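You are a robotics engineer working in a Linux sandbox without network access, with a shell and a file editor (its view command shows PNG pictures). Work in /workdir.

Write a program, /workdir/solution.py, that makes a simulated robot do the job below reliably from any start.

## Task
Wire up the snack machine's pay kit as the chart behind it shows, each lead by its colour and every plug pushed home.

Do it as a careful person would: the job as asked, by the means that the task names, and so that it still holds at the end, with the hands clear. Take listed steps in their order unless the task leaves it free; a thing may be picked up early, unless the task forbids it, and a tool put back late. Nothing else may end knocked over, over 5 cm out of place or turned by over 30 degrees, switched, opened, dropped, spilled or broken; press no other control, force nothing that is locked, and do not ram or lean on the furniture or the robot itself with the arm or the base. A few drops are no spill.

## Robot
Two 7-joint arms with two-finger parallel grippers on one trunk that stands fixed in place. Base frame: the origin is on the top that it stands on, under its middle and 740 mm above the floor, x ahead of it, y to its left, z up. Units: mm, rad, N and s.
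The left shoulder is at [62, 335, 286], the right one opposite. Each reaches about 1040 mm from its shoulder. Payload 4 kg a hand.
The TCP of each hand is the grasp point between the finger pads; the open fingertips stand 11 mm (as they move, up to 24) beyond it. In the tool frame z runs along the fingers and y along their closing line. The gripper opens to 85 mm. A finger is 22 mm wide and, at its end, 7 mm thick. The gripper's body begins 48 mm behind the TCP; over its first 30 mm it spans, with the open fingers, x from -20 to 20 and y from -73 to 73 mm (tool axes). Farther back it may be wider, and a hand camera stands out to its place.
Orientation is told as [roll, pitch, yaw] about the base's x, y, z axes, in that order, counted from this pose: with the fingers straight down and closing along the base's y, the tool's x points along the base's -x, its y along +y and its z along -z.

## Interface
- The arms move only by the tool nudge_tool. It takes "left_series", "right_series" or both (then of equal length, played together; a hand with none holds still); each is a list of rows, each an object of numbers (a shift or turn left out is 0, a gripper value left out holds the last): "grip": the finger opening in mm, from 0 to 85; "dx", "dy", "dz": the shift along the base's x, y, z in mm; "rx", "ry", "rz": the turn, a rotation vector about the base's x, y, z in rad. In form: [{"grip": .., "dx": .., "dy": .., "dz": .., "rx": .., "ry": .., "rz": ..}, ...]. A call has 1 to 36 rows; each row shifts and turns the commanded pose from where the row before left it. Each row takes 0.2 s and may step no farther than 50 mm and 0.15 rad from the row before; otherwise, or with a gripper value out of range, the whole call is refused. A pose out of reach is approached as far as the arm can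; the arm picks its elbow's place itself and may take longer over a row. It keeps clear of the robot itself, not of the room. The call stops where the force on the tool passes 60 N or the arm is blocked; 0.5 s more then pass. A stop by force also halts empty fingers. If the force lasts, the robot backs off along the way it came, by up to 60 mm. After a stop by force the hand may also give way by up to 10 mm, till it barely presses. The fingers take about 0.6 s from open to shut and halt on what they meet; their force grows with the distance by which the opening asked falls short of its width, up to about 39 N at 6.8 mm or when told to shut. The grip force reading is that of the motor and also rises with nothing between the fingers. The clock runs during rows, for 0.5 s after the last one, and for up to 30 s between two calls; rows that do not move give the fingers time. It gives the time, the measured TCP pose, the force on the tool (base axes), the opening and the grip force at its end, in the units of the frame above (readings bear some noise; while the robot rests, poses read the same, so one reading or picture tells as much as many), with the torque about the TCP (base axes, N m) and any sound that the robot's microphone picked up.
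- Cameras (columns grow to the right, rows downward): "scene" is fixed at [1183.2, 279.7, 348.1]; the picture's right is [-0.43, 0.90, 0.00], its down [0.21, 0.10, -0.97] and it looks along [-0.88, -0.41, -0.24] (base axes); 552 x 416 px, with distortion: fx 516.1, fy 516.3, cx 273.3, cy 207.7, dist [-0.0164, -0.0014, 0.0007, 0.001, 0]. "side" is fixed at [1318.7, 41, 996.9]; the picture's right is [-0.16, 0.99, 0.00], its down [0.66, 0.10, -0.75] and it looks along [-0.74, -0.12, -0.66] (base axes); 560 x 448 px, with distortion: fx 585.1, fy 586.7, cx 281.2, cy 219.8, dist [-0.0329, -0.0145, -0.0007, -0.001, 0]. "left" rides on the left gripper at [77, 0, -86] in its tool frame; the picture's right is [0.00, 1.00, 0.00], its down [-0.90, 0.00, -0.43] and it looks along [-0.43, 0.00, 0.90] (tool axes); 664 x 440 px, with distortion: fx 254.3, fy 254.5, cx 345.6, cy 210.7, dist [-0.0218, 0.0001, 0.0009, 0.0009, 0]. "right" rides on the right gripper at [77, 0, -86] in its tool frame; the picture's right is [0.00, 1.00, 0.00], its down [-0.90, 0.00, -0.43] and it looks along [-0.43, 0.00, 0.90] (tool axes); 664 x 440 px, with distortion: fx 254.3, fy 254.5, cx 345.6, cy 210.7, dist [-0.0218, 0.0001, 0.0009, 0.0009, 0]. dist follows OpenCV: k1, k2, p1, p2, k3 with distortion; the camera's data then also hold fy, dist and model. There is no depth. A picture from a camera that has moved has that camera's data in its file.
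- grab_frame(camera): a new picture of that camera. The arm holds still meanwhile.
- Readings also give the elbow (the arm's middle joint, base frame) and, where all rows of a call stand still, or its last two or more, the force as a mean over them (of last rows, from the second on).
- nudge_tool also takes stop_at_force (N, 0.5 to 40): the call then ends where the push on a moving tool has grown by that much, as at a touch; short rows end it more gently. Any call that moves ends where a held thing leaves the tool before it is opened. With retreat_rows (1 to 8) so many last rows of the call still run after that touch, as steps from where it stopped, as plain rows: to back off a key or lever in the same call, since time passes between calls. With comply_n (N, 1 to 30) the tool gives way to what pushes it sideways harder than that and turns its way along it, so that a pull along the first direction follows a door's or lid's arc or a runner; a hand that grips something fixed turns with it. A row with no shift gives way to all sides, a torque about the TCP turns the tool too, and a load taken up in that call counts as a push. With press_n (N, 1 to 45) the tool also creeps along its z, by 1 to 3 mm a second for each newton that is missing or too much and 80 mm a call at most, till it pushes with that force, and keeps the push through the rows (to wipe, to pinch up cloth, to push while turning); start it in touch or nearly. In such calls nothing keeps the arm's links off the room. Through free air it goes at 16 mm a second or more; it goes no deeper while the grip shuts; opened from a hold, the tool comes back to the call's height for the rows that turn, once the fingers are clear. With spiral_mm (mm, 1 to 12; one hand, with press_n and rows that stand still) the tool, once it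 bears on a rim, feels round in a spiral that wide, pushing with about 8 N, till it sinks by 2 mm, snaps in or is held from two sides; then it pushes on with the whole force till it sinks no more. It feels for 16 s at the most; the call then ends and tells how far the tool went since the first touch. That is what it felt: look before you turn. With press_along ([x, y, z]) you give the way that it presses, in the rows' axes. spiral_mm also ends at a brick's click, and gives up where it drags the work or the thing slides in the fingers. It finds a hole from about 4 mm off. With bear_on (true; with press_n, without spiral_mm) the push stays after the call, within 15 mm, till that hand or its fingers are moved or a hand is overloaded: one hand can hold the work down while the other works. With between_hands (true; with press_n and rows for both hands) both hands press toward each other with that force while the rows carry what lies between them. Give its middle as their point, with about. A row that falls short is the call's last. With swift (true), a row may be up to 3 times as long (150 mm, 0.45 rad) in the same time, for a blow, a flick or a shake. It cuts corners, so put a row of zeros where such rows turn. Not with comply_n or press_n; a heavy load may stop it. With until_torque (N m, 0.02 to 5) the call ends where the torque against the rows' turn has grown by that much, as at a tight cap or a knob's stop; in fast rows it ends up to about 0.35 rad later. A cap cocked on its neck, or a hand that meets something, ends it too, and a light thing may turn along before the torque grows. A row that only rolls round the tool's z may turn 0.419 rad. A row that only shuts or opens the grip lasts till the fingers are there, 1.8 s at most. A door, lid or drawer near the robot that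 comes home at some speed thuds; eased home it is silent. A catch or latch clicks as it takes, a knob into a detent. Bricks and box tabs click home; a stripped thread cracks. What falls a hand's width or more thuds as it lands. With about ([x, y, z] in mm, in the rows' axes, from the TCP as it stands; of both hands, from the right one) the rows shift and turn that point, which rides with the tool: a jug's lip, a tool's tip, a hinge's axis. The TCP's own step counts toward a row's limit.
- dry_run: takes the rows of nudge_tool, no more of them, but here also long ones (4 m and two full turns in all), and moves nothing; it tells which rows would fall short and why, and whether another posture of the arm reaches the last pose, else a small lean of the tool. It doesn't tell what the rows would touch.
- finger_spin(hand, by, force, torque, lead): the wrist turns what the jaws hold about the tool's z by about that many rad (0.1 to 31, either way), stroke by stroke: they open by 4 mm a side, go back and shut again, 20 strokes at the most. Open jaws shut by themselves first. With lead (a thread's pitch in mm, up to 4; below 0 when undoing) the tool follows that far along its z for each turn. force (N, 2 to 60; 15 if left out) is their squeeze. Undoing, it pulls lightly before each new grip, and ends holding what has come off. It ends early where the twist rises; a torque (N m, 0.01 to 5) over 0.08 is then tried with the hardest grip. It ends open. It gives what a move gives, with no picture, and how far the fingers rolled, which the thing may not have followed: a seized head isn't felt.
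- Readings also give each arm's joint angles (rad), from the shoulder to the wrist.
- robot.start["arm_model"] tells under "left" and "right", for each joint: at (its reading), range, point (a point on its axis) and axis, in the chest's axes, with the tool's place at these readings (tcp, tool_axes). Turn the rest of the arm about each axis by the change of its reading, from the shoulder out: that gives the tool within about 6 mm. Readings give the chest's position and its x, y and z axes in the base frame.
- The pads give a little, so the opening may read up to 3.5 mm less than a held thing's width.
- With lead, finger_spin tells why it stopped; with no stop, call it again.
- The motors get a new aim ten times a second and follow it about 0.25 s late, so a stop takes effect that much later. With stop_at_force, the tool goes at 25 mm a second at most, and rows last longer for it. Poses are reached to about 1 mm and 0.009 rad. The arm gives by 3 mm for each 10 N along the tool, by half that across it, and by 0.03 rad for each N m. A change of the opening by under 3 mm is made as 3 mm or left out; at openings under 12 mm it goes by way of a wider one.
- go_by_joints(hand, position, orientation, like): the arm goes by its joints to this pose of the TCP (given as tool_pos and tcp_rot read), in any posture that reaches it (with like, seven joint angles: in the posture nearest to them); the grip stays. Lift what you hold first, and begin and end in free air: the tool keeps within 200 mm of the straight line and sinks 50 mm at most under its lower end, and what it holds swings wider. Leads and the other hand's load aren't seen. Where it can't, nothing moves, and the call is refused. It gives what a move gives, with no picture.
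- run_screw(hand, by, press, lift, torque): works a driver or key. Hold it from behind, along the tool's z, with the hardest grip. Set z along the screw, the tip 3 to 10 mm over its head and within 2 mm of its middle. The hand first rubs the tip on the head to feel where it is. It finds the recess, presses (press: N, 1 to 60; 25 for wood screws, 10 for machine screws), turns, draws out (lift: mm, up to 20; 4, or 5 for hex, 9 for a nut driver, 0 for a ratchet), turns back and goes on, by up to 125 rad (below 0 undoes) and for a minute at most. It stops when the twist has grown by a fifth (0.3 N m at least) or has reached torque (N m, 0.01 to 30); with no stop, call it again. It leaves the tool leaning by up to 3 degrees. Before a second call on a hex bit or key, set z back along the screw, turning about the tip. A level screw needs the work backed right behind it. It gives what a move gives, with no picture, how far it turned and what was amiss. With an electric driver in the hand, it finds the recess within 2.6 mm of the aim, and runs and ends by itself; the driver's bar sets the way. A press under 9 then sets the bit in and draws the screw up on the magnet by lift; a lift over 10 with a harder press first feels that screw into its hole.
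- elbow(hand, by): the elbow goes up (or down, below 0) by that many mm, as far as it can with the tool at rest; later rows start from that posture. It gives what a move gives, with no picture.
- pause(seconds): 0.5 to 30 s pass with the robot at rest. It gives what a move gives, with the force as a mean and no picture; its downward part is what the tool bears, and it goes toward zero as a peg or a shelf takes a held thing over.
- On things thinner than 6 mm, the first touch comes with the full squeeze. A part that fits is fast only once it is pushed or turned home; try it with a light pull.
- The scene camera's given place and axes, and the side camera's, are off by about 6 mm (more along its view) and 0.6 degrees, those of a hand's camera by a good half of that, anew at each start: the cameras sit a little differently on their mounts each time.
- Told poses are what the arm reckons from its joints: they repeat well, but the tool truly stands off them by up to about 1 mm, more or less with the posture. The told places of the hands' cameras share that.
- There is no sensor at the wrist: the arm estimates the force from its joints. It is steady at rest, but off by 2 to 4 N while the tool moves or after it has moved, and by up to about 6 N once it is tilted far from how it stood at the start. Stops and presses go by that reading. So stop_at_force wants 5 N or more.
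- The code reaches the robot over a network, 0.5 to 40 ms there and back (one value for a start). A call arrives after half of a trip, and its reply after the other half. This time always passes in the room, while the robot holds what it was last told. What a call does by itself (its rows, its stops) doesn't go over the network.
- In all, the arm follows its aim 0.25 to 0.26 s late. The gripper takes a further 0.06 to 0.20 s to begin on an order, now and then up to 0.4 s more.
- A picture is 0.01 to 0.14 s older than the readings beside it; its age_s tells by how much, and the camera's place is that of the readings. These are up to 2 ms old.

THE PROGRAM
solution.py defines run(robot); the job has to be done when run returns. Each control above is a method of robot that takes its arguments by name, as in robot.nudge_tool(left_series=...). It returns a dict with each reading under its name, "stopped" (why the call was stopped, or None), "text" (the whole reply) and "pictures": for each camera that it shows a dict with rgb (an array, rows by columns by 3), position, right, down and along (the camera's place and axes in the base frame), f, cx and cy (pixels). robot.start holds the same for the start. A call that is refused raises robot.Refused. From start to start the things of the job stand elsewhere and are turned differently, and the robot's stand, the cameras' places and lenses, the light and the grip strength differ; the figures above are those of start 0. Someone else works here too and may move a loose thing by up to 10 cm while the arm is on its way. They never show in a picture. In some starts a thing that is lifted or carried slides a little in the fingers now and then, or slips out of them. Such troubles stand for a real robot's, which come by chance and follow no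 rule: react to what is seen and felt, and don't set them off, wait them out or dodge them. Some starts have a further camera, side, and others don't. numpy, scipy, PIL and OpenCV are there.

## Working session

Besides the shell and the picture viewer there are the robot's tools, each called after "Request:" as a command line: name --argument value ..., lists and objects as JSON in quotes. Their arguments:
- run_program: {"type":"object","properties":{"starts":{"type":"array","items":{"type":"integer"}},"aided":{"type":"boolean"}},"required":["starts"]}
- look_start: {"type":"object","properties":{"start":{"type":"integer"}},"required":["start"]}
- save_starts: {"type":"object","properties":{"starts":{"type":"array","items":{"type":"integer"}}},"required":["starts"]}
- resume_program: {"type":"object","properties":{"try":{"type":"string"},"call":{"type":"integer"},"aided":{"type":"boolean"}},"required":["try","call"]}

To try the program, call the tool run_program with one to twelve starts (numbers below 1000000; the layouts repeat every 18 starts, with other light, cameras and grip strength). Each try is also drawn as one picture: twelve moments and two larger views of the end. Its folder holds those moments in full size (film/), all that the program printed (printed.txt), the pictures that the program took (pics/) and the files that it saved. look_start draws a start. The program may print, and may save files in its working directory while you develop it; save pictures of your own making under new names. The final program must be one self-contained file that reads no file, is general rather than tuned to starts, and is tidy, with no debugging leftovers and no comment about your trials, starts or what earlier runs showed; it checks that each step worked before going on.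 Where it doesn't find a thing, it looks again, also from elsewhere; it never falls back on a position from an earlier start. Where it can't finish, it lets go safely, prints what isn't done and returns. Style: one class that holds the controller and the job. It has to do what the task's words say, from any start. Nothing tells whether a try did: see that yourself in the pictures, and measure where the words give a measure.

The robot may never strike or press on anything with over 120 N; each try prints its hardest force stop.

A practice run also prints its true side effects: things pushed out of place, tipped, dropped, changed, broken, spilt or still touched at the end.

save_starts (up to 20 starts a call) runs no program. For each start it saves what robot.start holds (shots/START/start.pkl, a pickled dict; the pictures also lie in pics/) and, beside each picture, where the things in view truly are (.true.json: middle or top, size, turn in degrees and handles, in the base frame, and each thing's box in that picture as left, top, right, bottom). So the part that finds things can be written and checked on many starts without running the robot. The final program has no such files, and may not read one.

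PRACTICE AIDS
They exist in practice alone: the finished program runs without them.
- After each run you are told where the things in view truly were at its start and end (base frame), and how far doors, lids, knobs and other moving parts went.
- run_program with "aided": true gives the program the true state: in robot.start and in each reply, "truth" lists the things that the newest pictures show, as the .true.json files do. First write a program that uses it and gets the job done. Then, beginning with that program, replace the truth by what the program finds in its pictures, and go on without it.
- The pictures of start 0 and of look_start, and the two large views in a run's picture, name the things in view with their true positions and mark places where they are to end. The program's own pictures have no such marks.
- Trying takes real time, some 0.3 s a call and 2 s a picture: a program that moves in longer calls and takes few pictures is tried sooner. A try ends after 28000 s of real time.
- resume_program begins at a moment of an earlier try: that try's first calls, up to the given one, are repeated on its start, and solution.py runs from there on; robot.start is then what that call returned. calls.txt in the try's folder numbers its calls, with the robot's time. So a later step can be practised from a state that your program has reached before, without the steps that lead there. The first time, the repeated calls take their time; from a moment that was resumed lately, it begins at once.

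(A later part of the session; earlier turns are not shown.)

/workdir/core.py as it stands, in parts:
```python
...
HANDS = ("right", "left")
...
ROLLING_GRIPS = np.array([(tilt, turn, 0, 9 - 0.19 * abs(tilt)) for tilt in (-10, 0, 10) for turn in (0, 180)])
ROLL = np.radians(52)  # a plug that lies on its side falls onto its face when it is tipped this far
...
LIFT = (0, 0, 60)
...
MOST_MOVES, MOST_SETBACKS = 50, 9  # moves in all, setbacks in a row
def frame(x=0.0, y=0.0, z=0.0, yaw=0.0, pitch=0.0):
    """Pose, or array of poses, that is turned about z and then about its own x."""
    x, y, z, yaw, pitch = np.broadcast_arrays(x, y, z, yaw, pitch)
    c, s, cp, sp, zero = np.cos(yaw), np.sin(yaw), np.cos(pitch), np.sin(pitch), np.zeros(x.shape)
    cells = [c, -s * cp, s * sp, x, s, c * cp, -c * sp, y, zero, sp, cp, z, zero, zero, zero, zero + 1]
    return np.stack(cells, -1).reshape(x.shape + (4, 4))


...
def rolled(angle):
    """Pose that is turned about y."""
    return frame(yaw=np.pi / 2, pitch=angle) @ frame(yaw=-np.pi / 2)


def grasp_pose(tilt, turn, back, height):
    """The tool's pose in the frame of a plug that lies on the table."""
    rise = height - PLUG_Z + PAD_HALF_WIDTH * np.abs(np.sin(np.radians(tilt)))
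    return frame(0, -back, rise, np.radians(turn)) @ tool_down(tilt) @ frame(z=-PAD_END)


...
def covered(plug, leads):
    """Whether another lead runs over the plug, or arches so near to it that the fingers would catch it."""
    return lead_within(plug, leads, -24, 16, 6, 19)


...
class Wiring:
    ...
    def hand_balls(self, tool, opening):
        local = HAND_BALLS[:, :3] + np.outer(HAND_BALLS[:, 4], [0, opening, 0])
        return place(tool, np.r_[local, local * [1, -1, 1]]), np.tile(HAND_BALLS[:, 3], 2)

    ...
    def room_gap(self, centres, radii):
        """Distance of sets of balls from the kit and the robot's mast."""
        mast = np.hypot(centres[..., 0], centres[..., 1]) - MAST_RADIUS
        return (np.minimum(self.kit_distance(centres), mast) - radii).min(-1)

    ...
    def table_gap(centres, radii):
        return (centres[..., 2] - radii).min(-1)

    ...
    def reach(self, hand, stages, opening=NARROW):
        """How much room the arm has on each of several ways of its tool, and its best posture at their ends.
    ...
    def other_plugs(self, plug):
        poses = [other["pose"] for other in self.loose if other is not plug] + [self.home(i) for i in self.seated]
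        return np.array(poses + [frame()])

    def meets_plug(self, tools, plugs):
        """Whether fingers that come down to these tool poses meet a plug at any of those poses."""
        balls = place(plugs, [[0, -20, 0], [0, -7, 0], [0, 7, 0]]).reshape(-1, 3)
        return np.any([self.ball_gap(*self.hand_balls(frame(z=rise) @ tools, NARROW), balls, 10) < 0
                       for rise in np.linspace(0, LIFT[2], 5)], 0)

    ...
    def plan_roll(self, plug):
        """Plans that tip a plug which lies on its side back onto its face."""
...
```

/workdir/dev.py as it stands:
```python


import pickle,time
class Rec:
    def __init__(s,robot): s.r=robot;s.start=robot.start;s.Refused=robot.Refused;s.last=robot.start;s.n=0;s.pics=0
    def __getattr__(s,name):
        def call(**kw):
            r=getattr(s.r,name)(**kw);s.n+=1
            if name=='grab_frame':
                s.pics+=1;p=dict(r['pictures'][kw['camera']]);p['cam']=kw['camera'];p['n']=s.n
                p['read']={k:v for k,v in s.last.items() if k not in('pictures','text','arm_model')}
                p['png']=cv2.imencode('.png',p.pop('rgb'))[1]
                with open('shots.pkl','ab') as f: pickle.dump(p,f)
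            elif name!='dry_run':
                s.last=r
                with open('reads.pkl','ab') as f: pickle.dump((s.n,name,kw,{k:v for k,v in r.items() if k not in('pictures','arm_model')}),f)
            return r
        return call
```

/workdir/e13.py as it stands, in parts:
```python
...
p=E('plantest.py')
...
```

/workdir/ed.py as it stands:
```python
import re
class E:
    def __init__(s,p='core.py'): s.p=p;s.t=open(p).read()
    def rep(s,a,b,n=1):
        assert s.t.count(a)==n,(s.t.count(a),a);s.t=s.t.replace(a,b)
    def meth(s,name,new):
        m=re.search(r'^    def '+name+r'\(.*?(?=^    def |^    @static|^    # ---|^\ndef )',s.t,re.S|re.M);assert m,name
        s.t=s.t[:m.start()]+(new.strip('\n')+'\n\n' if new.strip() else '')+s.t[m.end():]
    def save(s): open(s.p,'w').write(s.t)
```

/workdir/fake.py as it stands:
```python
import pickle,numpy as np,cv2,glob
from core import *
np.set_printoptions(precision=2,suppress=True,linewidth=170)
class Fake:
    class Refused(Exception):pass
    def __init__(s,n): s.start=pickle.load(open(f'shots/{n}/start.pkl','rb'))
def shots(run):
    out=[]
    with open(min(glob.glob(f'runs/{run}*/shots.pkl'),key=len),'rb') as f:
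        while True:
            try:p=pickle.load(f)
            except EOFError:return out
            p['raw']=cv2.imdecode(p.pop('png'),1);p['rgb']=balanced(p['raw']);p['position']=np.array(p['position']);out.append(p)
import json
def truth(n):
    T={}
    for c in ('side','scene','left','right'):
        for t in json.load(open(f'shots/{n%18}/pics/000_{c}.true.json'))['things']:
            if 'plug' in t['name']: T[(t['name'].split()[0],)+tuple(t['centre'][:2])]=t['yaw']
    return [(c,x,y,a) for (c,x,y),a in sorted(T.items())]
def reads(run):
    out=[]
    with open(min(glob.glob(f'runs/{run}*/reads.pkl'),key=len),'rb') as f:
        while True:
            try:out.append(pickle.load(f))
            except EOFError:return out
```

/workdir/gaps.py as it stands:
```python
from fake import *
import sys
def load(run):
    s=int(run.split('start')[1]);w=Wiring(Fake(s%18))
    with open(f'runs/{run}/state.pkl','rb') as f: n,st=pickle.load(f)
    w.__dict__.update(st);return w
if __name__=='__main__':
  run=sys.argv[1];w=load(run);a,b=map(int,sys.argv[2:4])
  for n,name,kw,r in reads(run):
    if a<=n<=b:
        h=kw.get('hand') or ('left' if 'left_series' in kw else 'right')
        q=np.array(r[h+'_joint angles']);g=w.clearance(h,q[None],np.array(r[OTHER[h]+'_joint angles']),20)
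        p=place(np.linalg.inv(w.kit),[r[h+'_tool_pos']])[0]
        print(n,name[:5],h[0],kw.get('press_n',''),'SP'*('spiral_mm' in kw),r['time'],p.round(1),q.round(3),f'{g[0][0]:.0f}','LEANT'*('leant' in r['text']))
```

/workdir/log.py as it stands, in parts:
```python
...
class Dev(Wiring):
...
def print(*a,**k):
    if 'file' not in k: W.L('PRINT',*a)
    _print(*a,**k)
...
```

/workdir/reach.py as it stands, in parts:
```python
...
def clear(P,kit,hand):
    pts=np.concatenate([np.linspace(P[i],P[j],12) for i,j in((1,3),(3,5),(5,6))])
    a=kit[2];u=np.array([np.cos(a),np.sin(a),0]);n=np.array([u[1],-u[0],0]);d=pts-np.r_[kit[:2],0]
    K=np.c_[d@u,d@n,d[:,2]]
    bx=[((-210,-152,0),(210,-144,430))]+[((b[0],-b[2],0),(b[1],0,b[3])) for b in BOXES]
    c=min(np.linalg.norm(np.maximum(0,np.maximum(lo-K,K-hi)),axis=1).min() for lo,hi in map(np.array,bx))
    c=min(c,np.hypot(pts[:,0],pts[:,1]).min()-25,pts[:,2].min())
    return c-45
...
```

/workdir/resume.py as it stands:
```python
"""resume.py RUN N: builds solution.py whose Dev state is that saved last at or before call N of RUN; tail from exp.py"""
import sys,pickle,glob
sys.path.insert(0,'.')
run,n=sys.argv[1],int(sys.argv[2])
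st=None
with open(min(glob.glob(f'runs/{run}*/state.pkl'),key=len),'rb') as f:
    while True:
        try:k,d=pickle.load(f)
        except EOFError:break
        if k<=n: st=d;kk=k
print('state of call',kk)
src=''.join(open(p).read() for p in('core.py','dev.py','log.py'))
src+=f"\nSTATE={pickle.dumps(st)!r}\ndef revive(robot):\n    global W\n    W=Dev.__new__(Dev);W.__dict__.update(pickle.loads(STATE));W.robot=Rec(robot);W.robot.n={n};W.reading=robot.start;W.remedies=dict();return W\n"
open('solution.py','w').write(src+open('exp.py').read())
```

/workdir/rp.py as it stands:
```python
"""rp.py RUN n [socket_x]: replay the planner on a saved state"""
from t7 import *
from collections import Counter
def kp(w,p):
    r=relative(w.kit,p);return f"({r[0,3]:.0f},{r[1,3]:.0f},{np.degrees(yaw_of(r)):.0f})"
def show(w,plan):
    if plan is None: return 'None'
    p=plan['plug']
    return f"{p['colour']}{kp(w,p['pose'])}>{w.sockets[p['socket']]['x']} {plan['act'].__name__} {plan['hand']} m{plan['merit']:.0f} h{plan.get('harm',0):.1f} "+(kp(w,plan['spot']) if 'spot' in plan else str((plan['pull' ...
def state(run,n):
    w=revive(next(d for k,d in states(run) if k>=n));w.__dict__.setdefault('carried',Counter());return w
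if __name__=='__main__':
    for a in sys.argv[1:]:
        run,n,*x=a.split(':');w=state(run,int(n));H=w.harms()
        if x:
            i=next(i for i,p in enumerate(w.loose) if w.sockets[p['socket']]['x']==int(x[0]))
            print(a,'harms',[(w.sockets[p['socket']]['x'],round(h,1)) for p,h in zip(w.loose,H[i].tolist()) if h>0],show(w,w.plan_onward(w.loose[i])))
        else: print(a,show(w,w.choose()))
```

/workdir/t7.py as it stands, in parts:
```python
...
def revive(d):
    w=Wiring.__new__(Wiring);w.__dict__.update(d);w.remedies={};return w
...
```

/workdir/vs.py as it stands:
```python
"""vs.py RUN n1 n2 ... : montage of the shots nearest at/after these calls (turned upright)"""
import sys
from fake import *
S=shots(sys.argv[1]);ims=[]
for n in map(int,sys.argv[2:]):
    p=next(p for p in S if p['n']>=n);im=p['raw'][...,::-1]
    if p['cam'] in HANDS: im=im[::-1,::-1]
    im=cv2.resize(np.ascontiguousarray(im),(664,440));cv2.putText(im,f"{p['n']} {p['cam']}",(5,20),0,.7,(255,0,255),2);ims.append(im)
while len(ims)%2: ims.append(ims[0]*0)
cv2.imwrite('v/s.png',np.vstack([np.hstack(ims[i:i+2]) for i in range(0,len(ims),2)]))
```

Request:
resume_program --try "036_start87" --call 955

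```text
start 87: the program ran to its end; ended at 1849 s after 66 calls; force stops 0; side effects: none; picture: runs/037_start87/film.png
truly, at the start (base frame, mm): red lead middle [535.0, -136.0, 5.0]; red plug middle [420.0, -72.0, 8.0], turned 29.0 degrees; red plug middle [543.0, -6.0, 8.0], turned 28.0 degrees; yellow lead middle [471.0, -107.0, 3.0]; yellow plug middle [278.0, -30.0, 8.0], turned 26.0 degrees; yellow plug middle [532.0, 88.0, 8.0], turned 26.0 degrees; green lead middle [696.0, 79.0, 3.0]; green plug middle [736.0, 200.0, 8.0], turned 10.0 degrees; green plug middle [599.0, 175.0, 8.0], turned 10.0 degrees; blue lead middle [804.0, 110.0, -2.0]; blue plug middle [735.0, 302.0, 8.0], turned 63.0 degrees; blue plug middle [607.0, 53.0, 8.0], turned 63.0 degrees
truly, at the end (base frame, mm): red lead middle [446.0, -2.0, 16.0]; red plug middle [328.0, 33.0, 40.0], turned 45.0 degrees; red plug middle [409.0, 114.0, 40.0], turned 45.0 degrees; yellow lead middle [489.0, 32.0, 16.0]; yellow plug middle [242.0, -50.0, 40.0], turned 45.0 degrees; yellow plug middle [515.0, 219.0, 40.0], turned 42.0 degrees; green lead middle [583.0, 126.0, 17.0]; green plug middle [595.0, 302.0, 40.0], turned 44.0 degrees; green plug middle [438.0, 28.0, 10.0], turned 95.0 degrees; blue lead middle [677.0, 167.0, 13.0]; blue plug middle [682.0, 386.0, 40.0], turned 46.0 degrees; blue plug middle [509.0, 95.0, 9.0], turned 121.0 degrees
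Setback: the fingers closed to 15.5 mm, not on what they were meant to.
Setback: the fingers closed to 15.5 mm, not on what they were meant to.
Setback: the fingers closed to 15.5 mm, not on what they were meant to.
Not done: no plug is home in COINS, CARD.
```

```bash
cd /workdir && cut -c1-200 runs/037_start87/log.txt; python3 - <<'EOF'
from fake import *
S=shots('037_start87');print([(p['n'],p['cam']) for p in S])
EOF
python3 vs.py 037_start87 956 959
```

```text
[957 t1734] survey 1 g(-114.9,-95.3,7.2,53)q0.69 b(-14.2,-99.4,7.2,-2)q0.65
[957 t1734] PLAN blue (-14.2,-99.4,7.2,-2) -> 25 plug_in right [13.   0.   8.   4.5] m36  h0.0/0.0  0s
[964 t1745] RECOVER
[966 t1747] PRINT Setback: the fingers closed to 15.5 mm, not on what they were meant to.
[971 t1757] survey 1 g(-115.4,-98.0,7.2,47)q0.68 b(-13.2,-99.9,7.2,-1)q0.79
[971 t1757] PLAN blue (-13.2,-99.9,7.2,-1) -> 25 plug_in right [11.5  0.   8.   4.7] m36  h0.0/0.0  1s
[981 t1775] RECOVER
[983 t1778] PRINT Setback: the fingers closed to 15.5 mm, not on what they were meant to.
[1002 t1811] seated 0.86/-0.5 0.92/0.1 0.88/0.5 0.95/0.0 0.00/0.0 0.97/0.0 0.00/0.0 0.81/-0.0 proud []
[1009 t1823] survey 2 g(-115.7,-97.9,7.2,47)q0.69 b(-14.1,-99.6,7.2,-1)q0.78
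[1009 t1823] PLAN blue (-14.1,-99.6,7.2,-1) -> 25 plug_in right [20.  0.  4.  3.] m34  h0.0/0.0  1s
[1017 t1840] RECOVER
[1019 t1843] PRINT Setback: the fingers closed to 15.5 mm, not on what they were meant to.
[1022 t1849] PRINT Not done: no plug is home in COINS, CARD.
[(957, 'right'), (960, 'right'), (971, 'left'), (976, 'right'), (986, 'right'), (989, 'right'), (994, 'left'), (999, 'right'), (1002, 'right'), (1005, 'right'), (1009, 'left'), (1014, 'right')]
```

View /workdir/v/s.png

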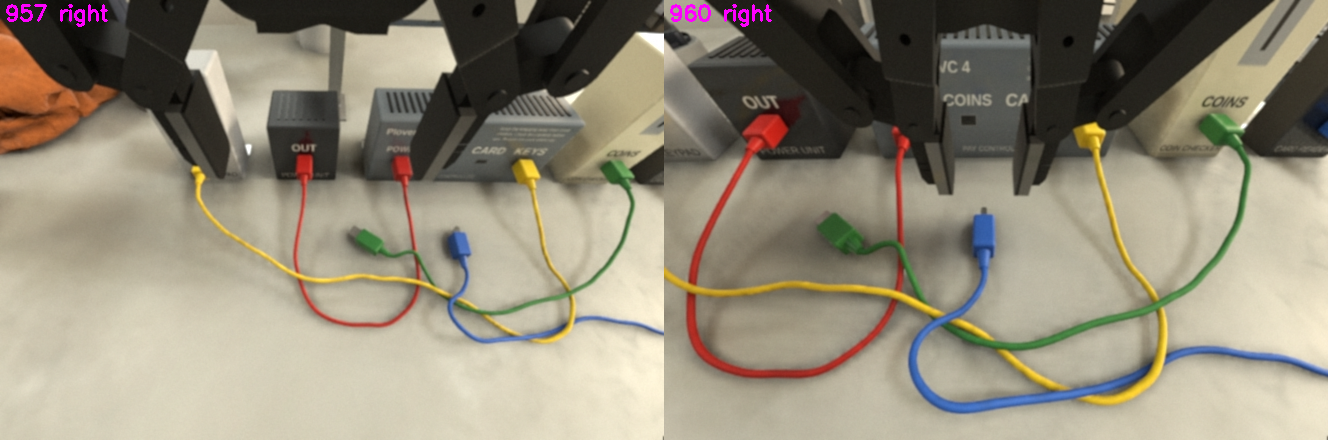

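```bash
cd /workdir && cat > q4.py <<'EOF'
from rp import *
w=state('037_start87',957);p=next(p for p in w.loose if p['colour']=='blue');grasps=grasp_pose(*ROLLING_GRIPS.T)
for hand,roll in product(HANDS,(-ROLL,ROLL)):
    way = frame(z=8) @ rolled(roll), frame(z=8) @ rolled(roll / 2), frame(), frame(*LIFT)
    st=[p['pose']@q@grasps for q in way];b=w.hand_balls(np.array(st),14.7)
    print(hand,roll.round(2),'room',w.room_gap(*b).min(0),'table',w.table_gap(*b)[0],'plug',w.meets_plug(np.array(st),w.other_plugs(p)).any(0)*1,w.reach(hand,st,14.7)[0])
print([(q['hand'],q['roll'],q['merit']) for q in w.plan_roll(p)])
EOF
python3 q4.py
```

```text
right -0.91 room [ 21.46  18.11  43.67  -4.65  63.91 -24.54] table [5.73 5.73 6.61 6.61 5.73 5.73] plug [1 1 1 1 1 1] [23.04 21.45  -inf  -inf 21.46  -inf]
right 0.91 room [ 26.89  22.54  48.88   0.35  69.18 -19.73] table [5.73 5.73 6.61 6.61 5.73 5.73] plug [0 0 0 0 0 1] [-inf -inf -inf -inf -inf -inf]
left -0.91 room [ 21.46  18.11  43.67  -4.65  63.91 -24.54] table [5.73 5.73 6.61 6.61 5.73 5.73] plug [1 1 1 1 1 1] [ -inf  -inf 11.74  -inf  -inf  -inf]
left 0.91 room [ 26.89  22.54  48.88   0.35  69.18 -19.73] table [5.73 5.73 6.61 6.61 5.73 5.73] plug [0 0 0 0 0 1] [-inf -inf -inf -inf -inf -inf]
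[]
```

```bash
cd /workdir && cat > q4.py <<'EOF'
from rp import *
for n in (725,752,789,843,872,902,956,984,1017,1046,1077,1199,1247):
    w=state('036_start87',n);p=next(p for p in w.loose if p['colour']=='blue')
    print(n,kp(w,p['pose']),sorted({(q['hand'],int(np.sign(q['roll']))) for q in w.plan_roll(p)}))
w=state('036_start87',902);w.loose=[p for p in w.loose if p['colour']=='blue'];p=w.loose[0]
for run in('036_start87','036_start72'):
  w=state(run,60);w.loose=[p];w.seated=set();print(run)
  for y in(-60,-120,-180):
    o=[]
    for x in range(-300,301,75):
        p['pose']=w.kit@frame(x,y,7.2);o.append(''.join(sorted({q['hand'][0]+'+-'[int(q['roll']<0)] for q in w.plan_roll(p)})).ljust(9,'.'))
    print(y,*o)
EOF
python3 q4.py
```

```text
725 (-10,-122,62) [('right', -1)]
752 (1,-149,78) [('right', -1)]
789 (-1,-150,79) [('right', -1)]
843 (4,-154,72) [('right', -1)]
872 (49,-151,12) [('right', -1)]
902 (35,-101,-7) [('left', -1), ('right', -1)]
956 (-14,-100,-1) []
984 (-11,-85,27) [('right', -1)]
1017 (13,-102,20) [('right', -1)]
1046 (-34,-100,22) [('left', -1), ('right', -1)]
1077 (-33,-87,46) []
1199 (-1,-90,53) [('right', -1)]
1247 (-26,-108,59) [('right', -1)]
036_start87
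-60 r+....... l-r+..... l-....... l-....... l-....... l-....... l-....... ......... .........
-120 r+....... l-r+..... l-....... l-r-..... l-r-..... ......... ......... ......... .........
-180 r+....... l-r+..... l-....... r-....... r-....... ......... ......... ......... .........
036_start72
-60 ......... ......... r+....... l+r+..... l+....... l+....... l+....... l+r-..... l+.......
-120 ......... ......... r+....... l+r+..... l+....... l+....... l+r-..... l+r-..... l+.......
-180 ......... r+....... r+....... r+....... ......... l+r-..... l+r-..... l+r-..... .........
```

```bash
cd /workdir && python3 - <<'EOF'
from ed import E
e=E()
e.rep('''        remedy = self.plan_pull if covered(plug, self.leads) else self.remedies.get(plug["socket"])
        plans = []
        for planner in dict.fromkeys(filter(None, [remedy, self.plan_direct, self.plan_by_table, self.plan_pull])):
''','''        remedies = [self.plan_pull] if covered(plug, self.leads) else self.remedies.get(plug["socket"], [])
        plans = []
        for planner in dict.fromkeys(remedies + [self.plan_direct, self.plan_by_table, self.plan_pull]):
''')
e.rep("last_resort=remedy == self.plan_pull","last_resort=self.plan_pull in remedies")
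e.rep("] = self.plan_pull\n","] = [self.plan_pull]\n",3)
e.rep("] = self.plan_by_table\n","] = [self.plan_by_table]\n")
e.rep("] = self.plan_roll\n","] = [self.plan_roll, self.plan_pull]\n")
e.rep('''        self.heard, self.failures, self.mends, self.remedies = Counter(), Counter(), Counter(), {}
''','''        self.heard, self.failures, self.mends = Counter(), Counter(), Counter()
        self.remedies = {}  # for each socket, the planners to ask first after a setback
''')
e.save()
EOF
cat > exp.py <<'EOF'
def run(robot):
    Dev.prepare=lambda s:None
    W=revive(robot);W.failures.clear();W.remedies[6]=[W.plan_roll]
    global MOST_MOVES;MOST_MOVES=3
    W.run()
EOF
python3 resume.py 036_start87 902
```

```text
state of call 902
```

Request:
resume_program --try "036_start87" --call 901

```text
start 87: the program ran to its end; ended at 1816 s after 106 calls; force stops 0; side effects: none; picture: runs/038_start87/film.png
truly, at the start (base frame, mm): red lead middle [535.0, -136.0, 5.0]; red plug middle [420.0, -72.0, 8.0], turned 29.0 degrees; red plug middle [543.0, -6.0, 8.0], turned 28.0 degrees; yellow lead middle [471.0, -107.0, 3.0]; yellow plug middle [278.0, -30.0, 8.0], turned 26.0 degrees; yellow plug middle [532.0, 88.0, 8.0], turned 26.0 degrees; green lead middle [696.0, 79.0, 3.0]; green plug middle [736.0, 200.0, 8.0], turned 10.0 degrees; green plug middle [599.0, 175.0, 8.0], turned 10.0 degrees; blue lead middle [804.0, 110.0, -2.0]; blue plug middle [735.0, 302.0, 8.0], turned 63.0 degrees; blue plug middle [607.0, 53.0, 8.0], turned 63.0 degrees
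truly, at the end (base frame, mm): red lead middle [446.0, -2.0, 17.0]; red plug middle [328.0, 33.0, 40.0], turned 45.0 degrees; red plug middle [409.0, 114.0, 40.0], turned 45.0 degrees; yellow lead middle [481.0, 42.0, 20.0]; yellow plug middle [242.0, -50.0, 40.0], turned 45.0 degrees; yellow plug middle [515.0, 219.0, 40.0], turned 43.0 degrees; green lead middle [578.0, 149.0, 23.0]; green plug middle [595.0, 302.0, 40.0], turned 44.0 degrees; green plug middle [443.0, 151.0, 40.0], turned 45.0 degrees; blue lead middle [672.0, 181.0, 13.0]; blue plug middle [682.0, 386.0, 40.0], turned 46.0 degrees; blue plug middle [531.0, 157.0, 9.0], turned 51.0 degrees
Setback: the left arm met something: stopped in row 9 (left hand): the arm was blocked; the commanded pose is now the measured one.
Setback: the left arm met something: stopped in row 9 (left hand): the arm was blocked; the commanded pose is now the measured one.
Not done: no plug is home in CARD.
```

```bash
cd /workdir && cut -c1-200 runs/038_start87/log.txt; python3 gaps.py 038_start87 904 922; python3 - <<'EOF'
from fake import *
for n,name,kw,r in reads('038_start87'):
    if r['stopped']: print(n,r['text'][:900])
EOF
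```

```text
[907 t1639] survey 1 g(-115.1,-94.0,7.2,56)q0.72 b(33.3,-101.3,7.2,-9)q0.64
[907 t1639] PLAN blue (33.3,-101.3,7.2,-9) -> 25 roll left None m15  h0.0/0.0  0s
[919 t1661] LEANT sition: [0.1, -0.1, 285.7] chest axes: [[1.0, 0.0, 0.0], [0.0, 1.0, 0.0], [0.0, 0.0, 1.0]] stops so far: 1 stopped in row 9 (left hand): the arm was blocked; the commanded pose is no
[919 t1661]   nudge {} (20.2,-98.3,35.6,-97) [-0.56 -1.27 -0.5 ] None stopped in row 9 (left hand): the arm was blocked; the comma
[919 t1661] RECOVER
[921 t1664] PRINT Setback: the left arm met something: stopped in row 9 (left hand): the arm was blocked; the commanded pose is now the measured one.
[925 t1669] survey 1 g(-116.3,-97.1,7.2,47)q0.66 b(35.4,-98.6,7.2,-8)q0.80
[925 t1669] PLAN blue (35.4,-98.6,7.2,-8) -> 25 roll left None m15  h0.0/0.0  0s
[934 t1682] LEANT sition: [0.1, -0.1, 285.7] chest axes: [[1.0, 0.0, 0.0], [0.0, 1.0, 0.0], [0.0, 0.0, 1.0]] stops so far: 2 stopped in row 9 (left hand): the arm was blocked; the commanded pose is no
[934 t1682]   nudge {} (20.4,-95.6,35.7,-98) [-1.13 -1.98  1.3 ] None stopped in row 9 (left hand): the arm was blocked; the comma
[934 t1682] RECOVER
[935 t1683] LEANT  tool's z of: [4.014, -4.189] the left upper arm leant on something, up to 9 N chest position: [0.1, -0.1, 285.7] chest axes: [[1.0, 0.0, 0.0], [0.0, 1.0, -0.0001], [0.0, 0.0001, 1.0
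[936 t1685] LEANT bout the tool's z of: [3.84, -4.189] the left upper arm leant on something, up to 7 N chest position: [0.1, -0.1, 285.7] chest axes: [[1.0, 0.0, 0.0], [0.0, 1.0, 0.0], [0.0, 0.0, 1.0
[936 t1685] PRINT Setback: the left arm met something: stopped in row 9 (left hand): the arm was blocked; the commanded pose is now the measured one.
[961 t1729] seated 0.86/-0.4 0.90/0.1 0.88/-0.0 0.96/0.0 0.00/0.0 0.97/0.0 0.00/0.0 0.80/-0.0 proud []
[967 t1739] survey 2 g(-115.3,-96.2,7.2,56)q0.70 b(37.0,-94.1,7.2,-12)q0.65
[967 t1739] PLAN green (-115.3,-96.2,7.2,56) -> -25 plug_in right [13.   0.   8.   4.5] m39  h0.1/0.0  0s
[979 t1759]   inhand [-0.96  1.34 -0.09] q0.76 w17.2
[979 t1759]   socket -25 [ 0.78 -0.07] q0.95
[979 t1759]   aim (-23.3,-15.5,39.6,-0)
[983 t1766]   nudge {'press_n': 10} (-22.8,-20.3,39.8,-0) [-0.56 -9.19  2.5 ] None 
[984 t1768]   nudge {'press_n': 16} (-23.1,-19.8,39.9,-0) [ -2.74 -16.2    3.  ] None 
[985 t1771]   nudge {'press_n': 22} (-23.2,-17.0,38.7,-0) [ -2.88 -21.71   1.4 ] None 
[986 t1773]   nudge {'press_n': 28} (-23.3,-15.8,38.7,-0) [ -3.94 -27.86   2.  ] None 
[987 t1776]   nudge {'press_n': 3} (-23.2,-16.0,39.0,1) [ 4.95 -3.39 -4.5 ] None 
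[991 t1781]   nudge {'press_n': 10} (-23.6,-19.5,40.1,-0) [ 0.72 -9.76  0.7 ] None 
[992 t1784]   nudge {'press_n': 16} (-23.7,-17.3,39.7,-0) [ -1.05 -16.34   2.1 ] None 
[993 t1786]   nudge {'press_n': 22} (-23.4,-16.9,39.7,0) [ -1.18 -21.43   2.  ] None 
[994 t1788]   nudge {'press_n': 28} (-23.1,-15.6,39.3,-0) [ -1.74 -26.94   1.8 ] None 
[995 t1791]   nudge {'press_n': 3} (-23.0,-15.5,39.6,1) [ 4.53 -2.68 -3.4 ] None 
[999 t1796]   nudge {'press_n': 10} (-23.5,-16.2,38.5,-0) [-0.91 -7.99  2.5 ] None 
[1000 t1799]   nudge {'press_n': 16} (-23.4,-15.8,38.7,-0) [ -2.46 -15.77   3.6 ] None 
[1001 t1801]   nudge {'press_n': 22} (-23.3,-14.4,38.2,-0) [ -3.73 -22.14   5.5 ] None 
[1002 t1804]   nudge {'press_n': 28} (-23.3,-7.6,36.3,-0) [ -4.36 -27.72   3.1 ] snap 
[1003 t1806]   nudge {'press_n': 3} (-23.1,-7.9,36.5,1) [ 3.11 -3.11 -2.1 ] None 
[1008 t1816] PRINT Not done: no plug is home in CARD.
904 go_by r   1635.1 [-382.9 -619.7  389.7] [-0.36  0.5   0.02  0.96 -0.04  1.43 -0.77] 239 
905 go_by r   1637.0 [-193.4 -405.7  282.3] [ 0.12  0.5   0.01  1.27 -0.07  1.25 -1.05] 239 
906 go_by r   1638.9 [-170.2 -142.4  188.2] [ 0.6   0.49  0.01  1.61 -0.1   1.05 -1.34] 220 
908 go_by r   1642.2 [-194.  -405.   282.9] [ 0.12  0.5   0.01  1.28 -0.07  1.24 -1.05] 239 
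909 go_by r   1644.0 [-383.5 -618.9  389. ] [-0.35  0.5   0.03  0.96 -0.05  1.42 -0.77] 238 
910 go_by r   1646.1 [-671.4 -687.7  497.5] [-0.83  0.5   0.05  0.65 -0.03  1.6  -0.49] 238 
911 nudge l   1647.6 [310.  269.  496.1] [-0.53  0.25  0.04  1.   -0.01  1.6   0.81] 177 
912 go_by l   1650.1 [260.5  37.3 291.9] [-0.13  0.5  -0.09  1.25  0.1   1.25  0.59] 62 
913 go_by l   1651.8 [  32.5 -100.8   92.6] [ 0.23  0.75 -0.28  1.51  0.25  0.91  0.34] 57 
915 nudge l   1654.6 [  35.8 -100.3   63.4] [ 0.23  0.8  -0.27  1.53  0.26  0.85  0.34] 45 
916 nudge l   1656.5 [ 35.4 -99.   32.6] [ 0.24  0.85 -0.25  1.55  0.27  0.78  0.32] 31 
917 nudge l   1657.4 [ 34.5 -99.5  32.7] [ 0.24  0.85 -0.25  1.55  0.27  0.78  0.31] 31 
918 nudge l   1658.7 [ 34.5 -99.5  32.6] [ 0.24  0.85 -0.25  1.55  0.27  0.78  0.31] 31 
919 nudge l   1660.9 [ 20.2 -98.3  35.6] [ 1.07  0.89  0.46  1.84  0.69  0.47 -0.5 ] -1 LEANT
920 nudge l   1662.2 [ 20.3 -98.3  35.7] [ 1.07  0.89  0.46  1.84  0.69  0.47 -0.5 ] -1 
921 nudge l   1663.5 [ 20.4 -97.7  96.3] [ 1.05  0.75  0.42  1.83  0.67  0.6  -0.4 ] 34 
922 go_by l   1665.8 [131.7 -97.9 115.9] [0.52 0.72 0.19 1.52 0.28 0.8  0.06] 46 
919 time: 1660.9
left_tool_pos: [534.5, 121.0, 35.6]
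left_tcp_rot: [-0.646, 0.012, 2.234]
left_contact_force: [0.5, -1.3, -0.5]
left_moment: [0.1, 0.12, 0.17]
left_gripper_width: 15.3
left_finger_force: 26.0
left_joint angles: [1.073, 0.888, 0.456, 1.836, 0.686, 0.471, -0.503]
left_elbow: [222.1, 43.9, 549.0]
right_tool_pos: [461.3, -784.9, 497.5]
right_tcp_rot: [-0.197, 0.34, 1.758]
right_contact_force: [0.3, -0.6, 2.0]
right_moment: [0.42, 0.25, 0.08]
right_gripper_width: 84.8
right_finger_force: 0.1
right_joint angles: [-0.834, 0.499, 0.047, 0.649, -0.033, 1.602, -0.487]
right_elbow: [192.0, -483.0, 655.2]
left joints allow a turn about the tool's z of: [4.014, -4.189]
the left upper arm leant on something, up to 19 N
chest position: [0.1, -0.1, 285.7]
chest axes: [[1.0, 0.0, 0.0], [0.0, 1.0, 0.0], [0.0, 0.0, 1.0]]
stops so far: 1
stopped in row 9 (left hand): the arm was blocked; the com
934 time: 1682.3
left_tool_pos: [532.8, 123.1, 35.7]
left_tcp_rot: [-0.654, 0.01, 2.212]
left_contact_force: [0.6, -2.2, 1.3]
left_moment: [0.32, 0.1, 0.28]
left_gripper_width: 14.8
left_finger_force: 25.6
left_joint angles: [1.105, 0.895, 0.494, 1.862, 0.684, 0.433, -0.494]
left_elbow: [213.9, 38.1, 546.7]
right_tool_pos: [461.2, -785.0, 497.5]
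right_tcp_rot: [-0.197, 0.339, 1.757]
right_contact_force: [0.6, -1.0, 1.6]
right_moment: [0.45, 0.27, 0.08]
right_gripper_width: 84.8
right_finger_force: 0.0
right_joint angles: [-0.834, 0.499, 0.047, 0.649, -0.033, 1.602, -0.487]
right_elbow: [192.0, -483.0, 655.2]
left joints allow a turn about the tool's z of: [4.014, -4.189]
the left upper arm leant on something, up to 21 N
chest position: [0.1, -0.1, 285.7]
chest axes: [[1.0, 0.0, 0.0], [0.0, 1.0, 0.0], [0.0, 0.0, 1.0]]
stops so far: 2
stopped in row 9 (left hand): the arm was blocked; the comm
```

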